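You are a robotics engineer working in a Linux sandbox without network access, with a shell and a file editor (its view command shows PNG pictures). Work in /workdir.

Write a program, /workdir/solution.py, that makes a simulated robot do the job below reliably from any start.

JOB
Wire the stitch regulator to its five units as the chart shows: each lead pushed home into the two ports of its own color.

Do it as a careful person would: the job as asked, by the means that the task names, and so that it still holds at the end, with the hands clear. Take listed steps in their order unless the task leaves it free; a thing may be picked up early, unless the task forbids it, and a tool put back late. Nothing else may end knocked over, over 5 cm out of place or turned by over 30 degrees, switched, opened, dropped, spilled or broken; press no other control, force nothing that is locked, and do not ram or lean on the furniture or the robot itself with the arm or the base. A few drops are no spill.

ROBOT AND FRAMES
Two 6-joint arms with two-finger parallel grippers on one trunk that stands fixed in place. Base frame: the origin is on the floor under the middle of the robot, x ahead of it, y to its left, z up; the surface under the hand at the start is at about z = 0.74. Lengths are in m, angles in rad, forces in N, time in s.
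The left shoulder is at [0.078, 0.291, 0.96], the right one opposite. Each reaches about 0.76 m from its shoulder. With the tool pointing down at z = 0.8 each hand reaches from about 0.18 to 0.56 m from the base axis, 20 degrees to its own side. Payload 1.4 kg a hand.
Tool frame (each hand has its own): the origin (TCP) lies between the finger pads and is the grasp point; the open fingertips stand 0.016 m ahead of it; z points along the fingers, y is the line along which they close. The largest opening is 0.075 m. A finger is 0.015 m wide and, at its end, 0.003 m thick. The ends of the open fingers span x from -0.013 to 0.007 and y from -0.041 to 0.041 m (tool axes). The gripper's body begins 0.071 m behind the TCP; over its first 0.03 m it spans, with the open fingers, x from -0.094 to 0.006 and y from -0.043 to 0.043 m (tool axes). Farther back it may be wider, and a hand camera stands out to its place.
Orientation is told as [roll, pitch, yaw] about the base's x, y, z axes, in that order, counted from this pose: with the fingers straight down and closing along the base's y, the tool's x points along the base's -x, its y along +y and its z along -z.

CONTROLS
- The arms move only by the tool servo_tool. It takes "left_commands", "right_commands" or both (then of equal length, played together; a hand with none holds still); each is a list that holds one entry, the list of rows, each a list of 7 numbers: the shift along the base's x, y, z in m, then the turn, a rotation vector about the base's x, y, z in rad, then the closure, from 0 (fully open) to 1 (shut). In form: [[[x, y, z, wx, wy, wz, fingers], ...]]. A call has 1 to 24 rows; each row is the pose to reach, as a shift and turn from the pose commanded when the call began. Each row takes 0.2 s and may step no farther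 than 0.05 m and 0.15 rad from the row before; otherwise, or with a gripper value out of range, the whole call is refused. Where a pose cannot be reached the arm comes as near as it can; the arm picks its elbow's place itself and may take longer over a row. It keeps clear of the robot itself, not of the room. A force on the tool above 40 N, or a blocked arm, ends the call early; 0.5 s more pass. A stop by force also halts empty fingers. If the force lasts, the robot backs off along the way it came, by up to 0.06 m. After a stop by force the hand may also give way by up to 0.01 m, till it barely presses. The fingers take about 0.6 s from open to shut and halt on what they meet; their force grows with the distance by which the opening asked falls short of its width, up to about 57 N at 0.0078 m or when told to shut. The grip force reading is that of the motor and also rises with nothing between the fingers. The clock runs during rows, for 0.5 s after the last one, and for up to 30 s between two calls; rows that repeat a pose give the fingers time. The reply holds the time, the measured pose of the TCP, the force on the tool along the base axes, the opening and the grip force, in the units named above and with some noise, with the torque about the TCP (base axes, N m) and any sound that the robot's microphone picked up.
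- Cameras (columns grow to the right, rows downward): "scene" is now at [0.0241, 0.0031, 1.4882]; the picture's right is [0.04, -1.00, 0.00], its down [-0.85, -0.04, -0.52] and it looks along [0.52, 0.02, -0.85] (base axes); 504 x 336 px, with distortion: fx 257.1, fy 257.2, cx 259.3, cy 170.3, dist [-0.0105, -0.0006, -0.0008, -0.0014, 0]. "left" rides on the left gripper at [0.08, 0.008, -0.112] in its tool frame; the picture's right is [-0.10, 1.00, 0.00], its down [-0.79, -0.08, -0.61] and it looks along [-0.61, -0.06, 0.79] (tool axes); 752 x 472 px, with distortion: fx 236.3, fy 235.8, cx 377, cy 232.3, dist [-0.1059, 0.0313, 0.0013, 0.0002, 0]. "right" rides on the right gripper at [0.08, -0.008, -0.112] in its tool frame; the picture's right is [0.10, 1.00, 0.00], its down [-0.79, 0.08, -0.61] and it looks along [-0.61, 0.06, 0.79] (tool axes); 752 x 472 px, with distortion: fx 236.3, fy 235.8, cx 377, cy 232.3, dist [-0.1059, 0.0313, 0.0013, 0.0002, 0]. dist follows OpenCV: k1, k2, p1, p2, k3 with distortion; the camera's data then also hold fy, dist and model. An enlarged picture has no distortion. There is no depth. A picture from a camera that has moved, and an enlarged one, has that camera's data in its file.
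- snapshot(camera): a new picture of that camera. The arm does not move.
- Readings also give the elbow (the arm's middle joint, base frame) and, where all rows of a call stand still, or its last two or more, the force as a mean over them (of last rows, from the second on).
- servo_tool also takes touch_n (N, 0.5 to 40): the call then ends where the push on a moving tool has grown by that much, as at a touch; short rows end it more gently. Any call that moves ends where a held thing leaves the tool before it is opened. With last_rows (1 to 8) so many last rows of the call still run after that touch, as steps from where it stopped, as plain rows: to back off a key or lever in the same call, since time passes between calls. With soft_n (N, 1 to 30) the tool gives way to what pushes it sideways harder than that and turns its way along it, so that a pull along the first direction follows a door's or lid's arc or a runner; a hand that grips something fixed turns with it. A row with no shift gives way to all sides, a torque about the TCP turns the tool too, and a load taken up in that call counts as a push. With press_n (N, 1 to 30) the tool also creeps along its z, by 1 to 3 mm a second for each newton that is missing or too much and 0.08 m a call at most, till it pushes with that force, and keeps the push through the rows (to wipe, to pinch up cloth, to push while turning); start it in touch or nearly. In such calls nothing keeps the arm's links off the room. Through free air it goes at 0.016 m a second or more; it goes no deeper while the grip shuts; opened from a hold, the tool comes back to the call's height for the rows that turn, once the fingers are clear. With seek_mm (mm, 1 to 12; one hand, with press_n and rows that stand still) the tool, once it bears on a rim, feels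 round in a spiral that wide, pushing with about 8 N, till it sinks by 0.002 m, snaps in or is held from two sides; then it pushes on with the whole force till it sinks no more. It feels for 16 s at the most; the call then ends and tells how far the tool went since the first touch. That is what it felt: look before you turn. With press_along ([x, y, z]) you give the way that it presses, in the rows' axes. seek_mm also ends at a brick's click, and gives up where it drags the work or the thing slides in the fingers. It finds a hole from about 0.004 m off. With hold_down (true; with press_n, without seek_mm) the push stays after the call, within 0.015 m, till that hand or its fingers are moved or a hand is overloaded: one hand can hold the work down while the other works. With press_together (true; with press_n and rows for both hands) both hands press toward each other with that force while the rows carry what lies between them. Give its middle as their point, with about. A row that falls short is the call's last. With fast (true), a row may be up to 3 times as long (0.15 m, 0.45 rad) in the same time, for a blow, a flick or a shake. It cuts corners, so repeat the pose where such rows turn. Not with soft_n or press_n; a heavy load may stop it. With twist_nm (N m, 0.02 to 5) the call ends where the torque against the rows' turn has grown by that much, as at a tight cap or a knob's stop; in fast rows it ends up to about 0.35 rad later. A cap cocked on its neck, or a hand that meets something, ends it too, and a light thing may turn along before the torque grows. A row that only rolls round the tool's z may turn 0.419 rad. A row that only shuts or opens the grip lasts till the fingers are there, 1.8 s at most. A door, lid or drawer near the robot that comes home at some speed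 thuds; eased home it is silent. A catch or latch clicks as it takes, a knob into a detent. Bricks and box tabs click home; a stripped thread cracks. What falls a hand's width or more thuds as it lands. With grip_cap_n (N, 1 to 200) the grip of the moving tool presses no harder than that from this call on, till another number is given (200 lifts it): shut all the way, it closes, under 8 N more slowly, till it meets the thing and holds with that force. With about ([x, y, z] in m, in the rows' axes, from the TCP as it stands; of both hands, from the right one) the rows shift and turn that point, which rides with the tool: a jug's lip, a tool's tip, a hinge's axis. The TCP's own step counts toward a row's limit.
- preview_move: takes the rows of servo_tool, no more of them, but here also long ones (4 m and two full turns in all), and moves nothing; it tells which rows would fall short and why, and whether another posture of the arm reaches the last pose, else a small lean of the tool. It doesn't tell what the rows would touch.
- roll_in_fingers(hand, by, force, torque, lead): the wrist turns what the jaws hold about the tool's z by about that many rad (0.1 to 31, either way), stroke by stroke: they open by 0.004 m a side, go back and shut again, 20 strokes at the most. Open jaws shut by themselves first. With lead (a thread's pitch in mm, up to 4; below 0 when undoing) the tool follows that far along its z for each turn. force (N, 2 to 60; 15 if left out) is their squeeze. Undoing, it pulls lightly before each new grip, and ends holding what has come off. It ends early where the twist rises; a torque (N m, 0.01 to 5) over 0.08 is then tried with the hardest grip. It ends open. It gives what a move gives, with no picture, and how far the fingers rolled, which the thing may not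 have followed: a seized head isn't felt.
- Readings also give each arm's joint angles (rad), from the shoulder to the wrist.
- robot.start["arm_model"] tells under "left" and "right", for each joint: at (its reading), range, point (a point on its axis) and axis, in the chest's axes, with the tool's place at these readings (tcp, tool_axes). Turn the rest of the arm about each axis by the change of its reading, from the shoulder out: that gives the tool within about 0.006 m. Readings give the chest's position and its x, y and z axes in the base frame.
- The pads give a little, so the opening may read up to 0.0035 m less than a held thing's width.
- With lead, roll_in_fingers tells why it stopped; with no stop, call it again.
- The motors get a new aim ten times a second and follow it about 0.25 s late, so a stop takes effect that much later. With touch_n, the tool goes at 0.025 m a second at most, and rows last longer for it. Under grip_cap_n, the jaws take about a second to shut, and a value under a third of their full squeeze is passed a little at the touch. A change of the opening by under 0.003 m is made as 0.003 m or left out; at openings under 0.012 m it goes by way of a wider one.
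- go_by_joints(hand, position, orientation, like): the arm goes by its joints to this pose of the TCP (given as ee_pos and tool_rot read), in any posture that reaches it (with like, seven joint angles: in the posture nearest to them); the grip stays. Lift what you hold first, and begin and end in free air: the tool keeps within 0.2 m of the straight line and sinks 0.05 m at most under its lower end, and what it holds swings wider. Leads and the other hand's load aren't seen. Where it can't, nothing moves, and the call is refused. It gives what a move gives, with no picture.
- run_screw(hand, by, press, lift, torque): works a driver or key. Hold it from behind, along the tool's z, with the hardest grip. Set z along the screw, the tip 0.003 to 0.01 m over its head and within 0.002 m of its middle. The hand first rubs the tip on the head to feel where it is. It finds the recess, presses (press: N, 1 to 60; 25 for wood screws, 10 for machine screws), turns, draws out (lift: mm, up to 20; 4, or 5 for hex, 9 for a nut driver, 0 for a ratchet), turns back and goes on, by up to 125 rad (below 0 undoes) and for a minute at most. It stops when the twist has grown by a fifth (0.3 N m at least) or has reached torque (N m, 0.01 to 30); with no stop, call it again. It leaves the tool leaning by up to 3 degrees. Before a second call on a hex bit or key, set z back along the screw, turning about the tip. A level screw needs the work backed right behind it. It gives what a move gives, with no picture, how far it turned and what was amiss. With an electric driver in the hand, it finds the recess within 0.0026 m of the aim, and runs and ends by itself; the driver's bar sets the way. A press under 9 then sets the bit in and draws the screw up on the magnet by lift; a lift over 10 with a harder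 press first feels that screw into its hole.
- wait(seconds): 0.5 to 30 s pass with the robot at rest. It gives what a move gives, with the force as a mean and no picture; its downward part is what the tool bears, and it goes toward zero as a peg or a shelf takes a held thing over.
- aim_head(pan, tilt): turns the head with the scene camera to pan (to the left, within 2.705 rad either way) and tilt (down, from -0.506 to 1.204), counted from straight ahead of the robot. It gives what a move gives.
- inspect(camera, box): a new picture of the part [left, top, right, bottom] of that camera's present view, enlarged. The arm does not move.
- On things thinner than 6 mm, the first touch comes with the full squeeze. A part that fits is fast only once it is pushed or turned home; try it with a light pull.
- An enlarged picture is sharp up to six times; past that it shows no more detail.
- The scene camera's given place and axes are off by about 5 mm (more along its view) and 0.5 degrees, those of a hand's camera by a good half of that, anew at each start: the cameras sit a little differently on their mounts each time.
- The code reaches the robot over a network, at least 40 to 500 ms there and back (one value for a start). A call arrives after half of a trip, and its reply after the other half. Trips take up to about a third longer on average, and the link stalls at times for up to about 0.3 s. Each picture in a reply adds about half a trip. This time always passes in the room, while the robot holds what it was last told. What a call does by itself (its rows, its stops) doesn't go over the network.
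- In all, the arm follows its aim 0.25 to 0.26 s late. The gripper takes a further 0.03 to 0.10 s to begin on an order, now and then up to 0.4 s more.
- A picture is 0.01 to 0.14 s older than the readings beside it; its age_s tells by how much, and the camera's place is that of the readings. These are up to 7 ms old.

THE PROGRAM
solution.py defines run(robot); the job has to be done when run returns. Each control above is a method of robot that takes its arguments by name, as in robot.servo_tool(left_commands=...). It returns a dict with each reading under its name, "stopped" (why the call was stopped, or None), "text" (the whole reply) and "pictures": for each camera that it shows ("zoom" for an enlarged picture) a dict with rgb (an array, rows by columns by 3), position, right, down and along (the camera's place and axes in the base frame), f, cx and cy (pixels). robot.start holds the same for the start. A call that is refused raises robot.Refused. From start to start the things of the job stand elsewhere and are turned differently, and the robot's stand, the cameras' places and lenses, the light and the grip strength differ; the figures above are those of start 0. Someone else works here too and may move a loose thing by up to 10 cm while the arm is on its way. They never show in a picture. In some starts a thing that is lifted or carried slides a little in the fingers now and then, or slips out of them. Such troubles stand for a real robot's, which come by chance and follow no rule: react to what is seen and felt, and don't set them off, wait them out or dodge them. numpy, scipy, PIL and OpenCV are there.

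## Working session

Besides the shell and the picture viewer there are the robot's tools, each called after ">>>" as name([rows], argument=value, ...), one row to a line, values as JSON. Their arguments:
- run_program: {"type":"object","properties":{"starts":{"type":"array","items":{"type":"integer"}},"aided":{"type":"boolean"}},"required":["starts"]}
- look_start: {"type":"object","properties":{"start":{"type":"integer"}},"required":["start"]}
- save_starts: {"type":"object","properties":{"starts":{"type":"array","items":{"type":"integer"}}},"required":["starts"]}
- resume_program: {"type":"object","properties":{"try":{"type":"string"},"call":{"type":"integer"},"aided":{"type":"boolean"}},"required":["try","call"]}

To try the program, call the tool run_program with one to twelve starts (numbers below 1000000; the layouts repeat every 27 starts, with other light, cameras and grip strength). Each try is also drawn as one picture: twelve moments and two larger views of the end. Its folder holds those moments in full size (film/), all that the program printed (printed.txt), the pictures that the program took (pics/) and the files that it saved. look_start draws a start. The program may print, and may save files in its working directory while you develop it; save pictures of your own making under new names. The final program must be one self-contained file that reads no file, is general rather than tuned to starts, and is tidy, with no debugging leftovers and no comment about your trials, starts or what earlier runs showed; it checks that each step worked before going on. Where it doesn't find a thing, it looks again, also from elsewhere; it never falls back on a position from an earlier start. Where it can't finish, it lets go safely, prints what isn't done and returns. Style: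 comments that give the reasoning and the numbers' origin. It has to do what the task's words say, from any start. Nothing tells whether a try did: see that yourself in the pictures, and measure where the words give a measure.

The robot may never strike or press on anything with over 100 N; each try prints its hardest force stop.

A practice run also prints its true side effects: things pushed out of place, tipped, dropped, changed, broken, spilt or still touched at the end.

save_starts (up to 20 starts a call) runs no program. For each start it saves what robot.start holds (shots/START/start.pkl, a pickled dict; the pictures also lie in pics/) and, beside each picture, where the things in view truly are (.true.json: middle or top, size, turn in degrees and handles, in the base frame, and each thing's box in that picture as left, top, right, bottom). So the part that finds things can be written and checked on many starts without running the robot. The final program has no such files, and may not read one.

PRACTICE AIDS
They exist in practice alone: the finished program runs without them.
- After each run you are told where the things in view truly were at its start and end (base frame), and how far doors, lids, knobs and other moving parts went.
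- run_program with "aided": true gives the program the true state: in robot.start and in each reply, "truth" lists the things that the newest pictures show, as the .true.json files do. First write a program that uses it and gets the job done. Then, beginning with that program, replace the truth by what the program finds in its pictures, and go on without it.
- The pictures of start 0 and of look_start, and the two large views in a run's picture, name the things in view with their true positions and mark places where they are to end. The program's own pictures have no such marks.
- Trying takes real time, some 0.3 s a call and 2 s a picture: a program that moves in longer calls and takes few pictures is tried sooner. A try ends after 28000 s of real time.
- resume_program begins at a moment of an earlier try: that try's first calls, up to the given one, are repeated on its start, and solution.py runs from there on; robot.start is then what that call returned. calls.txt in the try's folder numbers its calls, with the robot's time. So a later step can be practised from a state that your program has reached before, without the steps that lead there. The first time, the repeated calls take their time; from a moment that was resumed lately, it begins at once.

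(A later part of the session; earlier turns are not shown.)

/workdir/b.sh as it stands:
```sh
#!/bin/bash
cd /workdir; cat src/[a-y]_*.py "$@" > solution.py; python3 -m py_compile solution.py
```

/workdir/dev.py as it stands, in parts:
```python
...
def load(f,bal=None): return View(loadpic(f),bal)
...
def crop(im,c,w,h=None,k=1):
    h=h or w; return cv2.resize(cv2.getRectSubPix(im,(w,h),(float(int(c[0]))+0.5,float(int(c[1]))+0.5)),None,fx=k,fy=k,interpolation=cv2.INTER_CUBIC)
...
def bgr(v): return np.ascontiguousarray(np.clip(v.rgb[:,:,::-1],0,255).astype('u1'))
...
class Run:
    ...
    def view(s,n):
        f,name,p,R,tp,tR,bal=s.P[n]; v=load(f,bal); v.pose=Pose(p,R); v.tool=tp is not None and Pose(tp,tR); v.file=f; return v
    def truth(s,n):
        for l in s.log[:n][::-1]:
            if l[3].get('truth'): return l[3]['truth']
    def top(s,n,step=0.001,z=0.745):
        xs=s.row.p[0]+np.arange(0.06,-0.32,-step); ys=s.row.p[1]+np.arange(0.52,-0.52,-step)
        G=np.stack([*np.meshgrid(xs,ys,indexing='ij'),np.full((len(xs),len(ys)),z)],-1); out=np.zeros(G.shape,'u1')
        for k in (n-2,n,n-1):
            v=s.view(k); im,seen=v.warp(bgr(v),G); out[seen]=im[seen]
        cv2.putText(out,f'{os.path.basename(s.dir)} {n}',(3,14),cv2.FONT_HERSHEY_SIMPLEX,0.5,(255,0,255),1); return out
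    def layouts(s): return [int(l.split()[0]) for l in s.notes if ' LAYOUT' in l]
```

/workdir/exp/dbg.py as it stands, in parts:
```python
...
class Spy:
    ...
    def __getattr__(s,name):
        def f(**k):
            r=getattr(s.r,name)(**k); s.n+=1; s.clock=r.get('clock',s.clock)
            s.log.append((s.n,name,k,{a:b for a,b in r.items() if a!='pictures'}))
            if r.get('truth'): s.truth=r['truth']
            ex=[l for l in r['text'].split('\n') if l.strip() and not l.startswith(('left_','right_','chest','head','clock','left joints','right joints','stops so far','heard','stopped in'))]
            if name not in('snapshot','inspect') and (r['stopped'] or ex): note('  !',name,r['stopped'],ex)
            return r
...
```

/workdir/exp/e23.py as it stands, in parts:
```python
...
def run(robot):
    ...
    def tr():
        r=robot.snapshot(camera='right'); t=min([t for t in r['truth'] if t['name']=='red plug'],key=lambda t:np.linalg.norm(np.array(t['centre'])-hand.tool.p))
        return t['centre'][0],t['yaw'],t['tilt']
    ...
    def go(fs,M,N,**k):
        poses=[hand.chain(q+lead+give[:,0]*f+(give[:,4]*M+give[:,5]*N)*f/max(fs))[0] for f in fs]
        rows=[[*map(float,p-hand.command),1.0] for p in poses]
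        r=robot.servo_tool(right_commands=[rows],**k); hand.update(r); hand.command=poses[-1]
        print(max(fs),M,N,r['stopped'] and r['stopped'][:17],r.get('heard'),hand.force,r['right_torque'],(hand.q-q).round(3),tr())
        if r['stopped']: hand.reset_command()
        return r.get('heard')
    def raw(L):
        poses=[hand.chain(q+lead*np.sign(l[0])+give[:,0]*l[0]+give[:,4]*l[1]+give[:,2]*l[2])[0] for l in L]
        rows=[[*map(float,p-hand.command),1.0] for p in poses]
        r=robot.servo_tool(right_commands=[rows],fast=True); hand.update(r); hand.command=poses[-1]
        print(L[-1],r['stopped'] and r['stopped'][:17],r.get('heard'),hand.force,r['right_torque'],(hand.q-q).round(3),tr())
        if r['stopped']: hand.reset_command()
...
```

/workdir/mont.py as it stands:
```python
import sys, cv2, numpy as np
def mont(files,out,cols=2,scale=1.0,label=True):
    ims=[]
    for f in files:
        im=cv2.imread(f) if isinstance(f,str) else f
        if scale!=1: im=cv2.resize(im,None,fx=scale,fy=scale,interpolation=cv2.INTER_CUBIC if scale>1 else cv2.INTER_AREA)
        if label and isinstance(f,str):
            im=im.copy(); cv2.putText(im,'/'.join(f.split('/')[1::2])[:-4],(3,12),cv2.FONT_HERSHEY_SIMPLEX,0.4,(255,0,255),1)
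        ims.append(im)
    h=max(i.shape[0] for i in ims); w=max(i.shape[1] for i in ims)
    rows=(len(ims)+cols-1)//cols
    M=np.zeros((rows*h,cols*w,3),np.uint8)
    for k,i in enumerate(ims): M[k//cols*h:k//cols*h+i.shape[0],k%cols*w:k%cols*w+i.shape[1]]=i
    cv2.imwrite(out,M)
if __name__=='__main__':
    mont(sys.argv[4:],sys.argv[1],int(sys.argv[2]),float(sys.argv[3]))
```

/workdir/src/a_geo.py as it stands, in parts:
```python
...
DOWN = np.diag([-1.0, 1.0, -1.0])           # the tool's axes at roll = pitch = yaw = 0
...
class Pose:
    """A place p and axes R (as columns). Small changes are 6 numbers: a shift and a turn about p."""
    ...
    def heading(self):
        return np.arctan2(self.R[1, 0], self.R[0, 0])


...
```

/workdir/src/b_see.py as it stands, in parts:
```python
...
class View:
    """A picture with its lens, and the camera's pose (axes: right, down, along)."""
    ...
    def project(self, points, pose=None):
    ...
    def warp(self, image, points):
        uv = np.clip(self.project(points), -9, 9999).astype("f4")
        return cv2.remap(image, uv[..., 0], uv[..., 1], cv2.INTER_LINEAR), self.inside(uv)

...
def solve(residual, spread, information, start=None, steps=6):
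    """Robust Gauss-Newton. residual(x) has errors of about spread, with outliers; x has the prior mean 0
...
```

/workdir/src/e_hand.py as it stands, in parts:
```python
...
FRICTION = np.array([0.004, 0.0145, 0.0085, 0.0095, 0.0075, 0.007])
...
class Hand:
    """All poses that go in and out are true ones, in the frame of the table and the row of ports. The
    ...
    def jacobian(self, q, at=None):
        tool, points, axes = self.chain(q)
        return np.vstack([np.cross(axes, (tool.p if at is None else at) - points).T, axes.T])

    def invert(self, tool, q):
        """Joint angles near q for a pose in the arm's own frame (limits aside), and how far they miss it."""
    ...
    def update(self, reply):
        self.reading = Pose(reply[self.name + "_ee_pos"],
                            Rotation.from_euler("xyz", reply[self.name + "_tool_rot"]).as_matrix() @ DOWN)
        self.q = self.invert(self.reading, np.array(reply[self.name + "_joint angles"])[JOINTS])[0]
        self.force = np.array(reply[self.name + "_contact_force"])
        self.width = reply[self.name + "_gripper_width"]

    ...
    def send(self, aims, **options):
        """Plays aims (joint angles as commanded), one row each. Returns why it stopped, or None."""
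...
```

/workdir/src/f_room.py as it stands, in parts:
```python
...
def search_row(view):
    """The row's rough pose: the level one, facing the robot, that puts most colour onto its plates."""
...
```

```bash
cd /workdir && cat > an30.py <<'EOF'
exec(open('dev.py').read())
import sys
class FR:
    def __init__(s,n): s.start=pickle.load(open(f'shots/{n}/start.pkl','rb'))
def lags(name):
    r=Run(name); n=int(name.split('start')[1]); fr=FR(n if n<14 else 0)
    H={k:Hand(fr,k,fr.start['arm_model'][k]) for k in('left','right')}
    known={k:False for k in H}; out=[]
    tags={int(l.split()[0]):l.split('[')[0][len(l.split()[0]):].strip() for l in r.notes if l[:1].isdigit() and '[' in l and 'LAYOUT' not in l}
    for n,fn,k,rep in r.log:
        if fn=='go_by_joints':
            h=H[k['hand']]; h.update(rep); h.command=Pose(k['position'],Rotation.from_euler('xyz',k['orientation']).as_matrix()@DOWN); known[h.name]=True
        if fn=='servo_tool':
            nm='left' if 'left_commands' in k else 'right'; h=H[nm]; rows=np.array(k[nm+'_commands'][0]); q0=h.q.copy(); c0=h.invert(h.command,q0)[0]; C=h.command
            h.update(rep); h.command=C+rows[-1,:6]
            if rep['stopped']: known[nm]=False
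            if known[nm]:
                c=h.invert(h.command,h.q)[0]; out.append(dict(n=n,hand=nm,dq=h.q-q0,dc=c-c0,lag=c-h.q,lag0=c0-q0,q=h.q.copy(),tag=tags.get(n+1,''),held=rows[-1,6]>0.9,force=h.force))
    return out
if __name__=='__main__':
    for name in sys.argv[1:]:
        print(name)
        for o in lags(name):
            if o['tag'] in('at 13','at 4','in'): print(o['n'],o['hand'][0],o['tag'].ljust(5),'dq',(o['dq']*1e3).round().astype(int),'lag',(o['lag']*1e3).round(1),'miss',((np.sign(o['lag'])*FRICTION-o['lag'])*1e3).round(1))
EOF
python3 an30.py 022_start2 022_start0 | cut -c1-150 | awk 'NR<26 || NR>34'
```

```text
022_start2
73 r at 13 dq [-22  53 -55  -4 -13 -24] lag [ -2.7  14.  -15.   -9.6  -3.9  -5.2] miss [-1.3  0.5  6.5  0.1 -3.6 -1.8]
75 r at 4  dq [-13  23 -44  12  -2 -14] lag [ -7.8  13.6 -13.7  14.1  -9.8  -4. ] miss [ 3.8  0.9  5.2 -4.6  2.3 -3. ]
77 r in    dq [-13  14 -33  16  -7 -10] lag [ -5.2  17.4 -14.6  11.1  -7.3  -4. ] miss [ 1.2 -2.9  6.1 -1.6 -0.2 -3. ]
119 r at 13 dq [-20  60 -58  -8  -8 -16] lag [ -0.7  10.5  -5.5 -16.6 -13.5  -2.8] miss [-3.3  4.  -3.   7.1  6.  -4.2]
121 r at 4  dq [ -8  21 -32   5  -5  -7] lag [ -2.2  13.1 -15.   12.8 -13.9  -3.1] miss [-1.8  1.4  6.5 -3.3  6.4 -3.9]
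123 r in    dq [ -7  17 -29  15  -5  -9] lag [ -2.1  12.9 -14.    7.4 -12.6  -1. ] miss [-1.9  1.6  5.5  2.1  5.1 -6. ]
141 r at 13 dq [-10  58 -52 -13  -2 -11] lag [ -1.8  12.9  -8.5 -16.  -17.4  -8. ] miss [-2.2  1.6  0.   6.5  9.9  1. ]
143 r at 4  dq [ -6  22 -40  12  -4  -8] lag [ -5.6  12.6  -9.1   7.  -19.   -8.4] miss [ 1.6  1.9  0.6  2.5 11.5  1.4]
145 r in    dq [ -3  18 -26  10  -3  -2] lag [ -8.4  12.7 -13.5   8.3 -20.2 -12.4] miss [ 4.4  1.8  5.   1.2 12.7  5.4]
163 r at 13 dq [-16  64 -59  -4 -13 -15] lag [ -2.3   6.7  -3.2 -21.8  -8.9  -1.5] miss [-1.7  7.8 -5.3 12.3  1.4 -5.5]
165 r at 4  dq [-14  16 -28   3  -9 -11] lag [  0.8  13.8 -14.1   6.8  -6.3   0.7] miss [ 3.2  0.7  5.6  2.7 -1.2  6.3]
167 r in    dq [ -4  20 -31  16   0   2] lag [ -2.   10.9 -10.6  -1.1  -9.4   6.6] miss [-2.   3.6  2.1 -8.4  1.9  0.4]
185 r at 13 dq [-15  63 -60   1  -8 -13] lag [ -4.    8.7  -4.3 -18.2 -15.7  -6.2] miss [ 0.   5.8 -4.2  8.7  8.2 -0.8]
187 r at 4  dq [ -9  20 -36  13  -7 -10] lag [ -5.7  10.8  -8.    4.4 -15.8  -4.6] miss [ 1.7  3.7 -0.5  5.1  8.3 -2.4]
189 r in    dq [ -8  16 -24  12  -8  -4] lag [ -3.9  12.7 -12.2   0.8 -10.5  -1.2] miss [-0.1  1.8  3.7  8.7  3.  -5.8]
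239 r at 13 dq [-20  63 -57 -14 -17 -19] lag [ -2.    8.5 -11.2 -10.6 -10.1  -6.3] miss [-2.   6.   2.7  1.1  2.6 -0.7]
241 r at 4  dq [ -6  22 -41  16   2  -8] lag [ -4.5  11.6 -13.7  11.5 -15.6  -4.6] miss [ 0.5  2.9  5.2 -2.   8.1 -2.4]
243 r in    dq [ -7  22 -35  20  -3  -7] lag [ -4.7   8.4  -9.4   1.7 -15.3  -4.4] miss [ 0.7  6.1  0.9  7.8  7.8 -2.6]
264 r at 13 dq [-15  62 -52  -8 -11 -16] lag [ -1.6  11.9 -16.3  -8.9 -11.2  -4.7] miss [-2.4  2.6  7.8 -0.6  3.7 -2.3]
266 r at 4  dq [ -4  29 -55  23  -3  -7] lag [ -5.7   7.8  -6.4   7.1 -12.8  -5.1] miss [ 1.7  6.7 -2.1  2.4  5.3 -1.9]
268 r in    dq [ -9  15 -24   9  -7 -10] lag [-3.7 10.7 -9.6  3.5 -7.4 -2.7] miss [-0.3  3.8  1.1  6.  -0.1 -4.3]
289 r at 13 dq [-11  59 -55   3  -7 -12] lag [ -5.8  12.4 -16.8   5.2 -13.3  -7.2] miss [1.8 2.1 8.3 4.3 5.8 0.2]
291 r at 4  dq [-12  31 -52  17  -7 -11] lag [ -3.1   6.4  -8.2   6.  -11.7  -3.4] miss [-0.9  8.1 -0.3  3.5  4.2 -3.6]
293 r in    dq [ -6  17 -32  17  -3  -5] lag [ -3.9   7.3  -8.2   0.9 -11.9  -5. ] miss [-0.1  7.2 -0.3  8.6  4.4 -2. ]
76 l in    dq [ -7  16 -31  14  -2  -6] lag [ -5.   14.   -8.    2.1  -8.9 -10.2] miss [ 1.   0.5 -0.5  7.4  1.4  3.2]
121 l at 13 dq [  5  57 -47 -11   5   4] lag [  1.4  13.9 -16.4  -4.8   6.    5. ] miss [ 2.6  0.6  7.9 -4.7  1.5  2. ]
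123 l at 4  dq [  2  29 -50  28   1  -6] lag [ 4.6  9.4 -7.8  3.   8.  -1.8] miss [-0.6  5.1 -0.7  6.5 -0.5 -5.2]
125 l in    dq [  3  16 -31  16   3   8] lag [  1.7  14.4 -10.3  -0.5   4.    3.1] miss [ 2.3  0.1  1.8 -9.   3.5  3.9]
173 l at 13 dq [-17  67 -63  -4  -4  -8] lag [-1.6  9.  -8.7 -9.3  7.  -6.1] miss [-2.4  5.5  0.2 -0.2  0.5 -0.9]
175 l at 4  dq [ -5  23 -46  31  -8  -6] lag [-2.5 10.7 -7.7  0.2 -3.8 -6.2] miss [-1.5  3.8 -0.8  9.3 -3.7 -0.8]
177 l in    dq [ -3  16 -30  14   1  -4] lag [ -2.8  14.6 -11.1  -0.4   6.5  -3.9] miss [-1.2 -0.1  2.6 -9.1  1.  -3.1]
219 l at 13 dq [-16  56 -62  -8 -11 -14] lag [ -4.1  11.4 -10.7  -7.2 -11.1 -10.1] miss [ 0.1  3.1  2.2 -2.3  3.6  3.1]
221 l at 4  dq [-19  21 -44  24  -9 -14] lag [ -3.   14.7 -10.3   3.8  -9.1  -8.3] miss [-1.  -0.2  1.8  5.7  1.6  1.3]
223 l in    dq [ -7  19 -28   9  -2  -5] lag [ -5.2  14.9 -17.6  10.2 -13.  -11.6] miss [ 1.2 -0.4  9.1 -0.7  5.5  4.6]
297 r at 13 dq [ -4  57 -62  14  -1  -5] lag [ -2.7  14.5 -15.7  12.9  -8.1  -6.2] miss [-1.3  0.   7.2 -3.4  0.6 -0.8]
299 r at 4  dq [ -4  30 -56  30  -1  -5] lag [-2.5  9.1 -3.7  1.  -8.7 -3.8] miss [-1.5  5.4 -4.8  8.5  1.2 -3.2]
301 r in    dq [ -2  16 -23  -6  -2   5] lag [-2.5 10.4 -5.8 -9.1 -5.9  4.3] miss [-1.5  4.1 -2.7 -0.4 -1.6  2.7]
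352 r at 13 dq [-19  57 -73  20 -10 -14] lag [ -6.3   9.9  -3.9  -1.2 -12.8  -9. ] miss [ 2.3  4.6 -4.6 -8.3  5.3  2. ]
354 r at 4  dq [-15  24 -44  13  -6 -15] lag [ -7.3   9.9  -4.    2.1 -12.8  -6.1] miss [ 3.3  4.6 -4.5  7.4  5.3 -0.9]
356 r in    dq [ -9  19 -29   8  -4  -7] lag [ -7.3  10.4  -7.8   4.5 -12.4  -7.1] miss [ 3.3  4.1 -0.7  5.   4.9  0.1]
414 l at 13 dq [  6  64 -55  -1   9  -2] lag [ 5.8  5.9 -5.4 15.7  4.  -5.5] miss [-1.8  8.6 -3.1 -6.2  3.5 -1.5]
416 l at 4  dq [ 14  25 -43  14   3  11] lag [ 3.8  6.5 -7.5 19.4  1.1  1.9] miss [ 0.2  8.  -1.  -9.9  6.4  5.1]
418 l in    dq [  3  19 -34  27   0  -4] lag [  6.1  11.4 -14.9  12.3   1.6  -5.5] miss [-2.1  3.1  6.4 -2.8  5.9 -1.5]
535 l at 13 dq [-13  63 -64  -9  -8 -13] lag [-4.2  8.4 -0.7 -7.7 -7.1 -6.8] miss [ 0.2  6.1 -7.8 -1.8 -0.4 -0.2]
537 l at 4  dq [-13  25 -35  12  -5  -7] lag [-3.9  6.5 -4.6 10.9 -6.9 -8.9] miss [-0.1  8.  -3.9 -1.4 -0.6  1.9]
539 l in    dq [ -7  15 -30  16  -2  -6] lag [-3.3 10.  -9.  10.5 -5.  -7.7] miss [-0.7  4.5  0.5 -1.  -2.5  0.7]
595 r at 13 dq [-17  57 -79  17 -10 -18] lag [-1.5 12.1 -7.2 -1.4 -8.3 -3.8] miss [-2.5  2.4 -1.3 -8.1  0.8 -3.2]
597 r at 4  dq [-14  25 -49  16  -4  -8] lag [ -4.   12.8  -6.6   1.7 -11.3  -8.1] miss [-0.   1.7 -1.9  7.8  3.8  1.1]
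599 r in    dq [ -8  24 -46  21  -2  -9] lag [ -6.5  11.9  -3.   -1.6 -14.7  -8.3] miss [ 2.5  2.6 -5.5 -7.9  7.2  1.3]
639 r at 13 dq [-13  57 -65  -1  -5 -14] lag [ -5.3   9.2  -6.1  -9.2 -11.   -5.8] miss [ 1.3  5.3 -2.4 -0.3  3.5 -1.2]
641 r at 4  dq [-10  25 -41  26  -6 -10] lag [-3.8  8.9 -9.6  2.7 -9.5 -2. ] miss [-0.2  5.6  1.1  6.8  2.  -5. ]
643 r in    dq [ -6  19 -38  20  -5  -3] lag [-3.8 10.9 -6.9 -4.1 -8.1 -4.4] miss [-0.2  3.6 -1.6 -5.4  0.6 -2.6]
```

```bash
cd /workdir && cut -c1-200 runs/022_start5/notes.txt | grep -v "slid?\|at 13\|at 4\|SEATED\|  push\|File\|  feel [1-4]\|  in \|hold\|\^\^" | awk '$1>=180' | grep -v "see .* \(0.9.*\|1.0\) err .* -\?[0-2]$" | cut -c1-170 | head -90
```

```text
185   released True true [16.  6.  0.] -89.0 90
189 LAYOUT t=273 bla:(-152,212 163)1.7(-77,313 101)1.4 gre:(-189,39 187)1.8(-179,-44 187)1.8 blu:(-108,-181 182)1.8(-112,-97 182)1.8 red:(-74,-371 208)1.9(-114,-297 208)1
189 STEP 0.4 left black (-77,313 101) A 35 -> 0
191   see black [-85.5 349.3 -45.9] [ -1.9  -1.8 104.8] 0.86 err [ -8.  32. -16.] -91
193   see black [-85.5 345.7 -43.2] [ -0.9  -1.5 108.3] 0.57 err [ -8.  28. -13.] -87
195   see black [-87.1 349.3 -44.5] [ -0.3  -1.6 108.3] 0.67 err [-10.  32. -14.] -87
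195   grasp miss [-1.8  2.5  8. ] [-3.8 -0.5  4.2]
197   see black [-88.5 348.  -45.4] [ -1.3  -2.3 103.8] 0.49 err [-11.  30. -15.] -92
199   see black [-89.8 353.3 -47.1] [ -0.6  -2.7 104.5] 0.45 err [-13.  36. -17.] -91
199   grasp miss [-2.5 -0.7 10.5] [ 0.4 -1.8  8.9]
201   see black [-89.1 350.9 -45.9] [ -0.2  -2.7 105.4] 0.36 err [-12.  33. -16.] -90
203   see black [-88.9 349.8 -44.7] [  0.7  -1.7 105.4] 0.6 err [-12.  32. -15.] -90
203   grasp miss [2.2 0.1 7.9] [-4.9 -0.1  8.2]
203 SETBACK the fingers did not get round the plug
207 LAYOUT t=296 bla:(-152,212 163)1.7(-76,314 99)1.5 gre:(-188,39 188)1.9(-179,-44 187)1.8 blu:(-108,-181 182)1.8(-112,-97 182)1.8 red:(-74,-371 208)1.9(-114,-297 208)1.
207 STEP 1.9 left black (-76,314 99) A 35 -> 0
209   see black [-82.7 336.2 -42.6] [  0.8   1.1 -76.9] 0.78 err [ -6.  19. -13.] 88
209 SETBACK the plug lies otherwise than planned
213 LAYOUT t=307 bla:(-152,212 163)1.7(-76,313 100)1.5 gre:(-188,39 188)1.9(-179,-44 187)1.8 blu:(-108,-181 182)1.8(-112,-97 182)1.8 red:(-74,-371 208)1.9(-114,-297 208)1
213 STEP 3.4 left black (-76,313 100) A 35 -> 0
215   see black [-84.6 346.2 -45.2] [ -0.5  -1.5 104.6] 0.74 err [ -7.  29. -15.] -91
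217   see black [-85.2 347.7 -45.7] [ -0.2  -1.4 106.7] 0.49 err [ -8.  30. -16.] -89
219   see black [-82.3 334.5 -39.1] [ -0.4  -2.6 102.9] 0.64 err [-5. 17. -9.] -93
219   grasp miss [12.9  1.1  1.9] [-4.9 -1.2  8. ]
221   see black [-81.9 330.8 -36.8] [  0.1 -24.2 104.2] 0.68 err [-5. 13. -7.] -91
223   see black [-81.9 331.8 -37.4] [ -0.2 -25.1 105.2] 0.68 err [-5. 14. -7.] -90
223   grasp miss [0.4 1.2 0.6] [-2.2  1.8  2.1]
224   width 0.014 held [-4.4 -0.  18.2] [180.  -10.1 180. ] seen [-4.4 -1.  18.2] [-179.7  -10.   179. ]
230 LAYOUT t=331 bla:(-152,212 163)1.7(-75,313 93)1.4 gre:(-188,39 188)1.8(-179,-44 187)1.8 blu:(-108,-181 182)1.8(-112,-97 182)1.8 red:(-74,-371 208)1.9(-114,-297 208)1.
230 STEP 3.5 left black (-152,212 163) B -12 -> (-161,87 270)
232   see black [-151.5  210.7  -38.1] [ -0.5  -0.6 162.3] 0.94 err [-1. -6. -4.] 180
234   see black [-150.8  211.1  -36.9] [ -1.1  -0.8 162.3] 0.93 err [-2. -6. -3.] 179
236   see black [-150.5  211.3  -35.2] [ -1.4  -0.7 162.2] 0.96 err [-1. -6. -1.] 179
236   grasp miss [ 2.5  0.8 -2.8] [-1.5  0.9  1. ]
237   width 0.0168 held [-0.8  0.  11.3] [180. -12.  -0.] seen [-0.8  0.7 11.3] [178.5 -12.    0.2]
245 LAYOUT t=356 bla:(-156,104 235)1.7(-172,188 134)1.7 gre:(-189,39 188)1.8(-179,-44 187)1.8 blu:(-108,-181 182)1.8(-112,-97 182)1.8 red:(-74,-371 208)1.9(-114,-297 208)
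245 STEP 1.0 left black (-156,104 235) A 35 -> 0
247   see black [-155.1  108.3  -34.6] [ 0.7  0.9 62.9] 0.56 err [-2. -1. -1.] 6
247 SETBACK the plug lies otherwise than planned
251 LAYOUT t=370 bla:(-156,104 235)1.7(-172,188 134)1.7 gre:(-188,39 188)1.8(-179,-44 187)1.8 blu:(-108,-181 182)1.8(-112,-97 182)1.8 red:(-74,-371 208)1.9(-114,-297 208)
251 STEP 2.5 left black (-156,104 235) A 35 -> 0
253   see black [-154.4  107.7  -36. ] [-0.4  7.6 57.8] 0.52 err [-1. -1. -2.] 1
253 SETBACK the plug lies otherwise than planned
257 LAYOUT t=384 bla:(-156,104 235)1.7(-172,188 134)1.7 gre:(-188,39 188)1.8(-179,-44 187)1.8 blu:(-108,-181 182)1.8(-112,-97 182)1.8 red:(-74,-371 208)1.9(-114,-297 208)
257 STEP 2.7 left black (-172,188 134) B -12 -> (-116,342 75)
259   see black [-178.2  191.3  -38.8] [  0.3  -0.  136.4] 0.65 err [-7. -1. -6.] 180
261   see black [-177.1  192.5  -37.2] [ -1.6   0.1 136.5] 0.69 err [-6. -0. -4.] -180
263   see black [-176.5  191.8  -36.1] [ -2.2   0.1 137. ] 0.62 err [-6. -1. -3.] -179
263   grasp miss [ 4.8  0.4 -2.4] [ 0.5 -0.8  1.1]
264   width 0.0171 held [-3.1  0.  11.1] [180. -13.  -0.] seen [-3.1  0.4 11.1] [177.6 -13.   -0.7]
272 LAYOUT t=408 bla:(-122,332 80)1.8(-144,199 210)1.5 gre:(-188,39 188)1.8(-179,-44 187)1.8 blu:(-108,-181 182)1.8(-112,-97 182)1.8 red:(-74,-371 208)1.9(-114,-297 208)1
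272 STEP 0.5 left black (-122,332 80) A 35 -> 0
274   see black [-122.9  335.6  -34.6] [-0.8 -2.7 81.9] 0.98 err [-1. -1. -1.] 179
276   see black [-122.8  335.   -33.6] [-0.2 -3.2 82.3] 0.99 err [-1. -1.  0.] 180
278   see black [-122.2  333.3  -33.3] [-0.2 -2.8 82.1] 0.99 err [-0. -3.  1.] 180
278   grasp miss [-0.2  3.9 -2.8] [-0.2 -0.1  1.5]
280   see black [-122.2  333.4  -33.7] [ 0.8 -3.1 82.4] 0.99 err [-0. -3.  0.] 180
282   see black [-121.9  333.4  -33.3] [ 0.3 -2.8 82.2] 0.99 err [ 0. -3.  1.] 180
282   grasp miss [-0.3  3.3 -2.4] [-1.2 -0.4  1.2]
284   see black [-122.5  333.1  -33.4] [ 1.  -3.  82.4] 0.99 err [-0. -3.  1.] 180
286   see black [-122.   333.5  -33.3] [ 0.6 -2.9 82.3] 0.96 err [ 0. -3.  1.] 180
286   grasp miss [-0.9  2.8 -1.6] [0.2 0.2 1.1]
287   width 0.0171 held [-6.6 -0.  16.8] [180.  -31.8 180. ] seen [-6.6 -2.9 16.8] [-179.9  -31.8  179.9]
306   feel 0 [ 1.8  0.1 -2.6] [-0.2  0.   0.3] [-4.   0.1  1.8]  true [ 2.  6. -2.] 91.0 89
318   released True true [11.  6.  0.] 91.0 90
322 LAYOUT t=474 bla:(-157,230 195)1.7 gre:(-179,-44 187)1.8(-188,39 188)1.8 blu:(-108,-181 182)1.8(-112,-97 182)1.8 red:(-114,-297 208)1.9(-74,-371 208)1.9
322 STEP 3.9 left black (-157,230 195) B -12 -> (-170,179 285)
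324   see black [-157.2  229.8  -36.2] [  -1.6    0.7 -166.4] 0.9 err [-1. -4. -3.] -180
326   see black [-156.2  228.7  -37. ] [  -2.6    1.4 -167.1] 0.93 err [-0. -5. -4.] 179
328   see black [-155.8  228.7  -36.4] [  -3.8    2.5 -166.8] 0.88 err [ 0. -5. -3.] 180
328   grasp miss [ 1.8 -1.4 -1.6] [-1.9 -0.5 -0.3]
329   width 0.0171 held [-0.2 -0.  12.6] [180.  -14.7  -0. ] seen [-0.2 -1.6 12.6] [176.4 -14.7  -0.4]
337 LAYOUT t=498 bla:(-176,187 243)1.4 gre:(-189,39 188)1.9(-179,-44 187)1.8 blu:(-108,-181 182)1.8(-112,-97 182)1.8 red:(-74,-371 208)1.9(-114,-297 208)1.9
337 STEP 3.8 left black (-176,187 243) B -25 -> (-190,144 285)
339   see black [-174.   192.1  -36.4] [  -0.5   -0.  -114.5] 0.99 err [-2. -5. -4.] -180
341   see black [-173.8  192.3  -33.7] [  -0.8   -0.5 -114.6] 1.0 err [-2. -5. -2.] 180
343   see black [-173.4  192.1  -33.5] [  -0.7    0.2 -115. ] 1.0 err [-2. -5. -1.] 180
343   grasp miss [ 2.  -2.6 -1.6] [-0.1  0.1  1.7]
344   width 0.0171 held [-0.8 -0.  13.4] [180.  -25.5  -0. ] seen [-0.8 -2.7 13.4] [179.7 -25.5   0.3]
352 LAYOUT t=523 bla:(-181,158 253)1.8 gre:(-189,39 188)1.8(-179,-44 187)1.8 blu:(-108,-181 182)1.8(-112,-97 182)1.8 red:(-74,-371 208)1.9(-114,-297 208)1.9
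352 STEP 1.1 left black (-181,158 253) A 35 -> 3
354   see black [-176.8  166.1  -37.1] [ 0.3  0.6 60.8] 0.55 err [ 2.  3. -3.] -14
354 SETBACK the plug lies otherwise than planned
358 LAYOUT t=534 bla:(-181,158 253)1.7 gre:(-189,39 188)1.8(-179,-44 187)1.8 blu:(-108,-181 182)1.8(-112,-97 182)1.8 red:(-74,-371 208)1.9(-114,-297 208)1.9
358 STEP 2.6 left black (-181,158 253) A 35 -> 3
360   see black [-177.3  163.4  -38.2] [ 1.  -0.1 59.1] 0.55 err [ 1.  1. -4.] -15
360 SETBACK the plug lies otherwise than planned
364 LAYOUT t=547 bla:(-181,158 253)1.7 gre:(-189,39 188)1.9(-179,-44 187)1.8 blu:(-108,-181 182)1.8(-112,-97 182)1.8 red:(-74,-371 208)1.9(-114,-297 208)1.9
364 STEP 4.1 left black (-181,158 253) A 35 -> 3
366   see black [-176.6  167.6  -35.2] [ 0.3  0.2 63.8] 0.58 err [ 2.  5. -1.] -11
```

```bash
cd /workdir && grep "LAYOUT\|STEP" runs/022_start5/notes.txt | cut -c1-130 | head -14; cat > t1.py <<'EOF'
exec(open('dev.py').read())
r=Run('022_start5')
L=r.layouts(); print(L)
ims=[r.top(n,0.0008)[:,:750] for n in (L[0],L[1],L[3],L[4],L[5],189)]
cv2.imwrite('o.png',np.vstack([np.hstack(ims[i:i+2]) for i in (0,2,4)]))
for n in (L[0],L[3],189,245): print(n,[(t['centre'],t['yaw'],t['tilt']) for t in r.truth(n) if t['name']=='black plug'])
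EOF
python3 t1.py
```

```text
11 LAYOUT t=7 bla:(-106,422 165)1.6(-133,342 165)1.3 yel:(-122,212 159)1.9(-91,291 160)1.7 gre:(-188,39 188)1.8(-179,-44 187)1.8 b
11 STEP 5.6 left yellow (-122,212 159) B 3 -> (-120,110 270)
35 LAYOUT t=43 bla:(-106,422 165)1.6(-134,342 164)1.3 yel:(-135,114 233)1.9(-91,291 160)1.8 gre:(-189,39 188)1.8(-179,-44 187)1.8 
35 STEP 4.5 left yellow (-135,114 233) B -12 -> (-186,111 270)
50 LAYOUT t=67 bla:(-106,422 165)1.6(-133,342 165)1.3 yel:(-189,118 225)1.9(-91,291 160)1.7 gre:(-188,39 188)1.8(-179,-44 187)1.8 
50 STEP 4.5 left yellow (-189,118 225) A 15 -> (-120,110 285)
66 LAYOUT t=93 bla:(-106,422 165)1.6(-133,341 165)1.3 yel:(-134,114 239)1.9(-91,291 162)1.7 gre:(-188,39 188)1.9(-179,-44 187)1.8 
66 STEP 2.1 left yellow (-134,114 239) A 35 -> 4
95 LAYOUT t=133 bla:(-106,422 165)1.6(-132,341 165)1.3 yel:(-91,291 162)1.7 gre:(-188,39 188)1.8(-179,-44 187)1.8 blu:(-108,-181 1
95 STEP 6.1 left yellow (-91,291 162) B 15 -> (-137,263 75)
110 LAYOUT t=157 bla:(-126,305 104)1.8(-104,372 116)1.7 yel:(-168,274 137)1.9 gre:(-188,39 188)1.9(-179,-44 187)1.8 blu:(-108,-181
110 STEP 5.1 left yellow (-168,274 137) B -12 -> (-80,150 45)
125 LAYOUT t=182 bla:(-97,304 129)1.7(-139,234 129)1.7 yel:(-114,155 66)1.8 gre:(-188,39 188)1.8(-179,-44 187)1.8 blu:(-108,-181 1
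125 STEP 3.9 left black (-139,234 129) B -12 -> (-209,94 270)
[11, 35, 50, 66, 95, 110, 125, 141, 156, 189, 207, 213, 230, 245, 251, 257, 272, 322, 337, 352, 358, 364, 370, 389, 395, 401, 407, 413, 428, 443, 461, 479, 497, 515]
11 [([0.389, 0.471, 0.747], 75.0, 90), ([0.367, 0.39, 0.747], 75.0, 90)]
66 [([0.389, 0.471, 0.747], 75.0, 90), ([0.367, 0.39, 0.747], 75.0, 90)]
189 [([0.417, 0.362, 0.752], 105.0, 101), ([0.343, 0.262, 0.748], -108.0, 90)]
245 [([0.322, 0.238, 0.749], -134.0, 94), ([0.339, 0.154, 0.748], -34.0, 88)]
```

View /workdir/o.png

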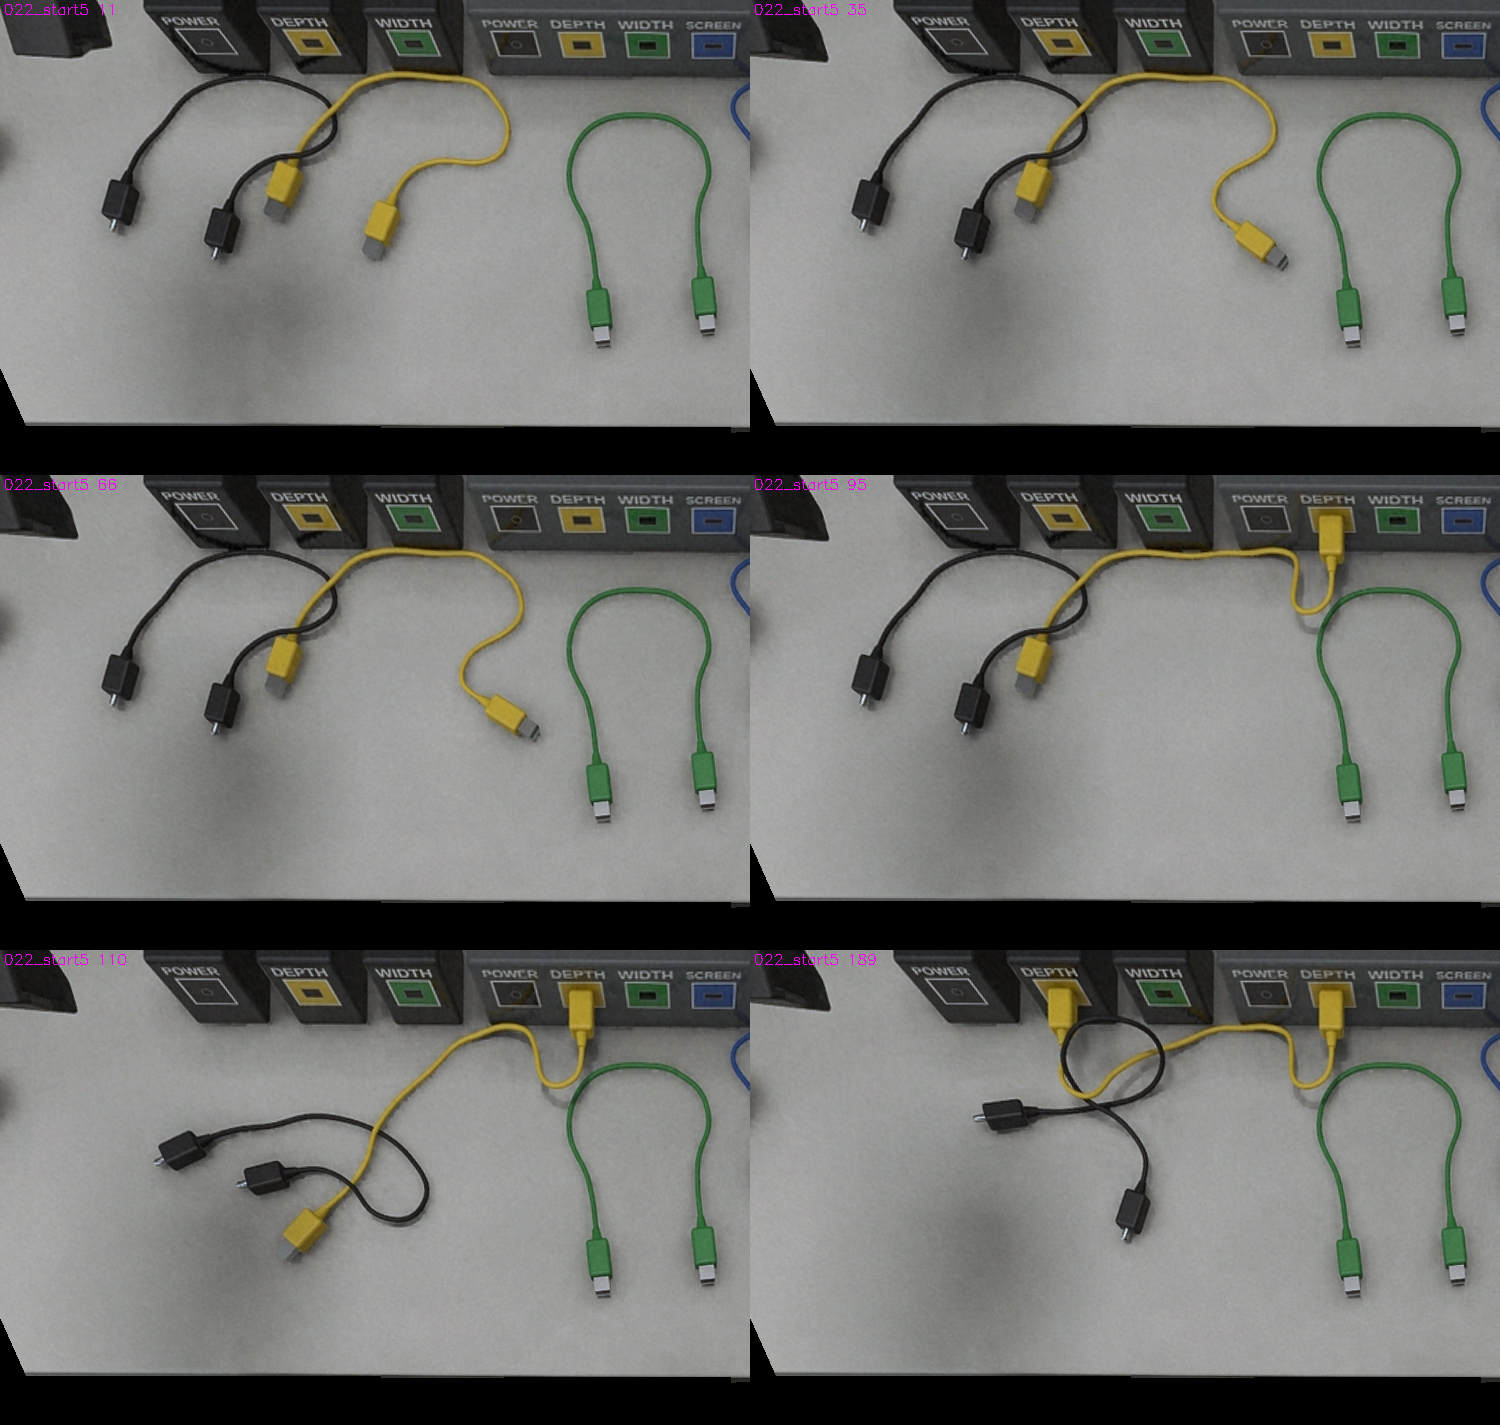

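```bash
cd /workdir && ls shots/0 shots/0/pics; cat > t1.py <<'EOF'
exec(open('dev.py').read())
ims=[]
for n in range(14):
    s=pickle.load(open(f'shots/{n}/start.pkl','rb')); v=View(s['pictures']['scene']); row=search_row(v)
    step=0.0014
    xs=row.p[0]+np.arange(0.03,-0.30,-step); ys=row.p[1]+np.arange(0.50,-0.50,-step)
    G=np.stack([*np.meshgrid(xs,ys,indexing='ij'),np.full((len(xs),len(ys)),0.745)],-1)
    im,_=v.warp(bgr(v),G); cv2.putText(im,f'{n} row {row.p[0]:.3f} {row.p[1]:.3f} {np.degrees(row.heading()):.0f}',(3,14),cv2.FONT_HERSHEY_SIMPLEX,0.5,(255,0,255),1); ims.append(im)
cv2.imwrite('o.png',np.vstack([np.hstack(ims[i:i+2]) for i in range(0,14,2)]))
EOF
python3 t1.py
```

```text
shots/0:
pics
start.pkl

shots/0/pics:
000_left.json
000_left.png
000_left.true.json
000_right.json
000_right.png
000_right.true.json
000_scene.json
000_scene.png
000_scene.true.json
```

View /workdir/o.png

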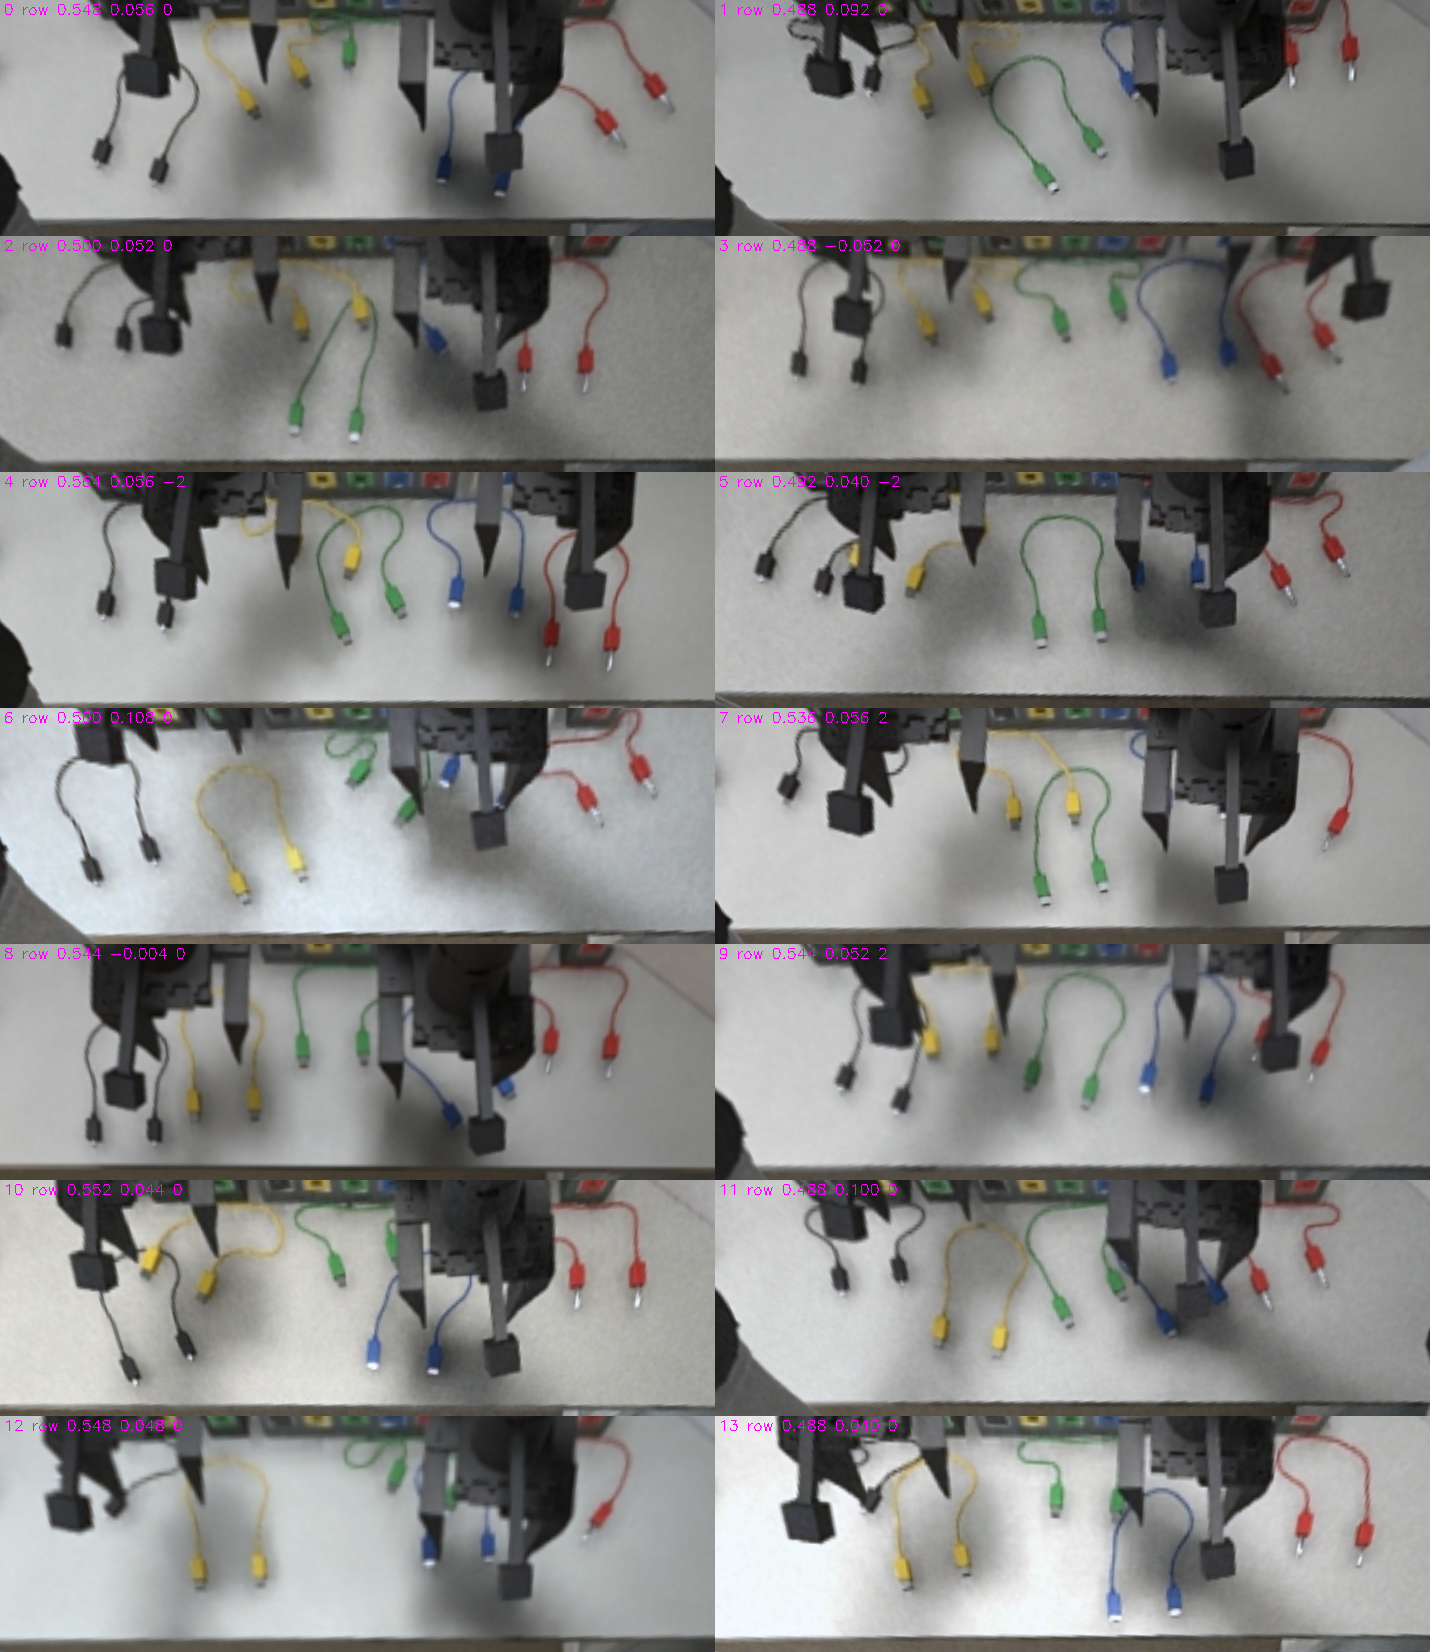

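```bash
cd /workdir && cat > t1.py <<'EOF'
exec(open('dev.py').read())
import re
ims=[]
for name in ('022_start0','022_start2'):
    r=Run(name); cnt=Counter()
    for l in r.notes:
        if 'STEP' in l: kind=l.split()[7]; k=0
        m=re.match(r'(\d+) +see (\w+) \[(.*?)\] \[(.*?)\]',l)
        if m:
            k+=1
            if k==2 and cnt[m[2],kind]<1:
                cnt[m[2],kind]+=1
                v=r.view(int(m[1])); p=r.row(np.array(m[3].split(),float)/1e3)
                im=crop(bgr(v),v.project(p),300,300,1); cv2.putText(im,f'{name[-1]} {m[1]} {kind}',(3,14),cv2.FONT_HERSHEY_SIMPLEX,0.5,(255,0,255),1); ims.append(im)
while len(ims)%5: ims.append(ims[0]*0)
cv2.imwrite('o.png',np.vstack([np.hstack(ims[i:i+5]) for i in range(0,len(ims),5)]))
EOF
python3 t1.py
```

```text
(no output)
```

View /workdir/o.png

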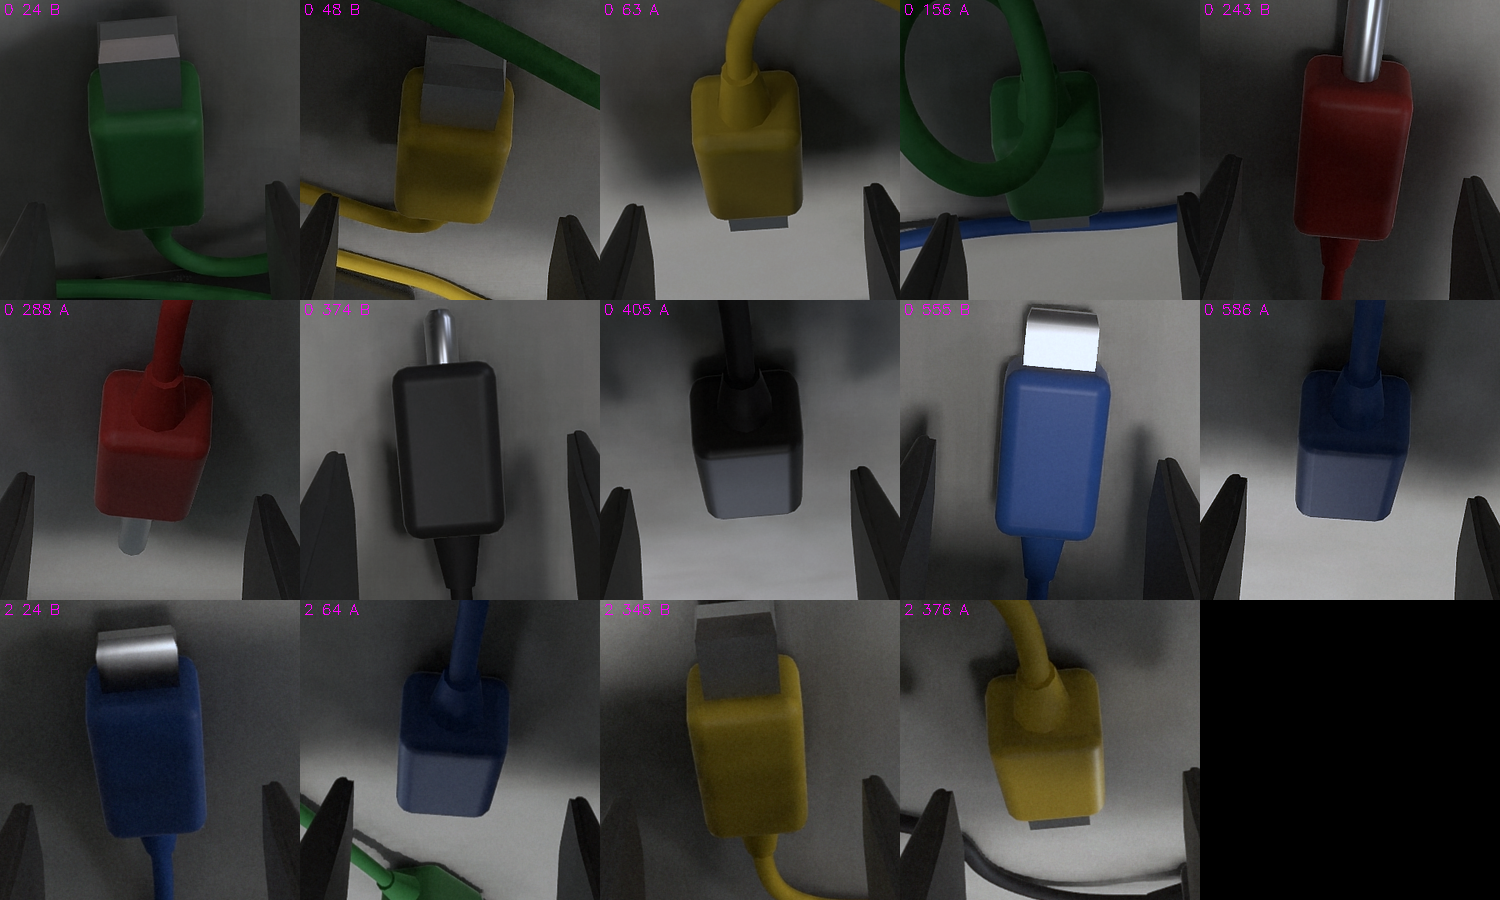

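```bash
cd /workdir && python3 - <<'EOF'
s=open('exp/e23.py').read()
i=s.index("    def raw(L)")
s=s[:i]+'''    def pos(d,k=1.0):
        dq=np.linalg.solve(J,d); q0=hand.q.copy()
        why=hand.send([q0+dq*t+k*FRICTION*np.tanh(dq/0.003) for t in (0.3,0.6,1,1)])
        print('pos',d,why,(dq*1e3).round(),((hand.q-q0)*1e3).round(),hand.force,tr())
    J=hand.jacobian(qt,c+X*0.025)
    pos(np.r_[0,0,0,0,-0.035,0])
    if tr()[2]<90: pos(np.r_[0,0,0,0,-0.035,0],1.3)
    q=hand.q.copy(); lead=lead*0
    for F,M,N in ((15,0,0),(19,0,0),(24,0,0),(24,0,0)):
        if go([F*0.4,F*0.75,F,F,F*0.7,F*0.4,2] if F>20 else [F*0.4,F*0.75,F,F,F,F,F*0.7,F*0.4,2],M,N,fast=True): break
'''
open('exp/e23.py','w').write(s)
EOF
./b.sh exp/e23.py
```

```text
(no output)
```

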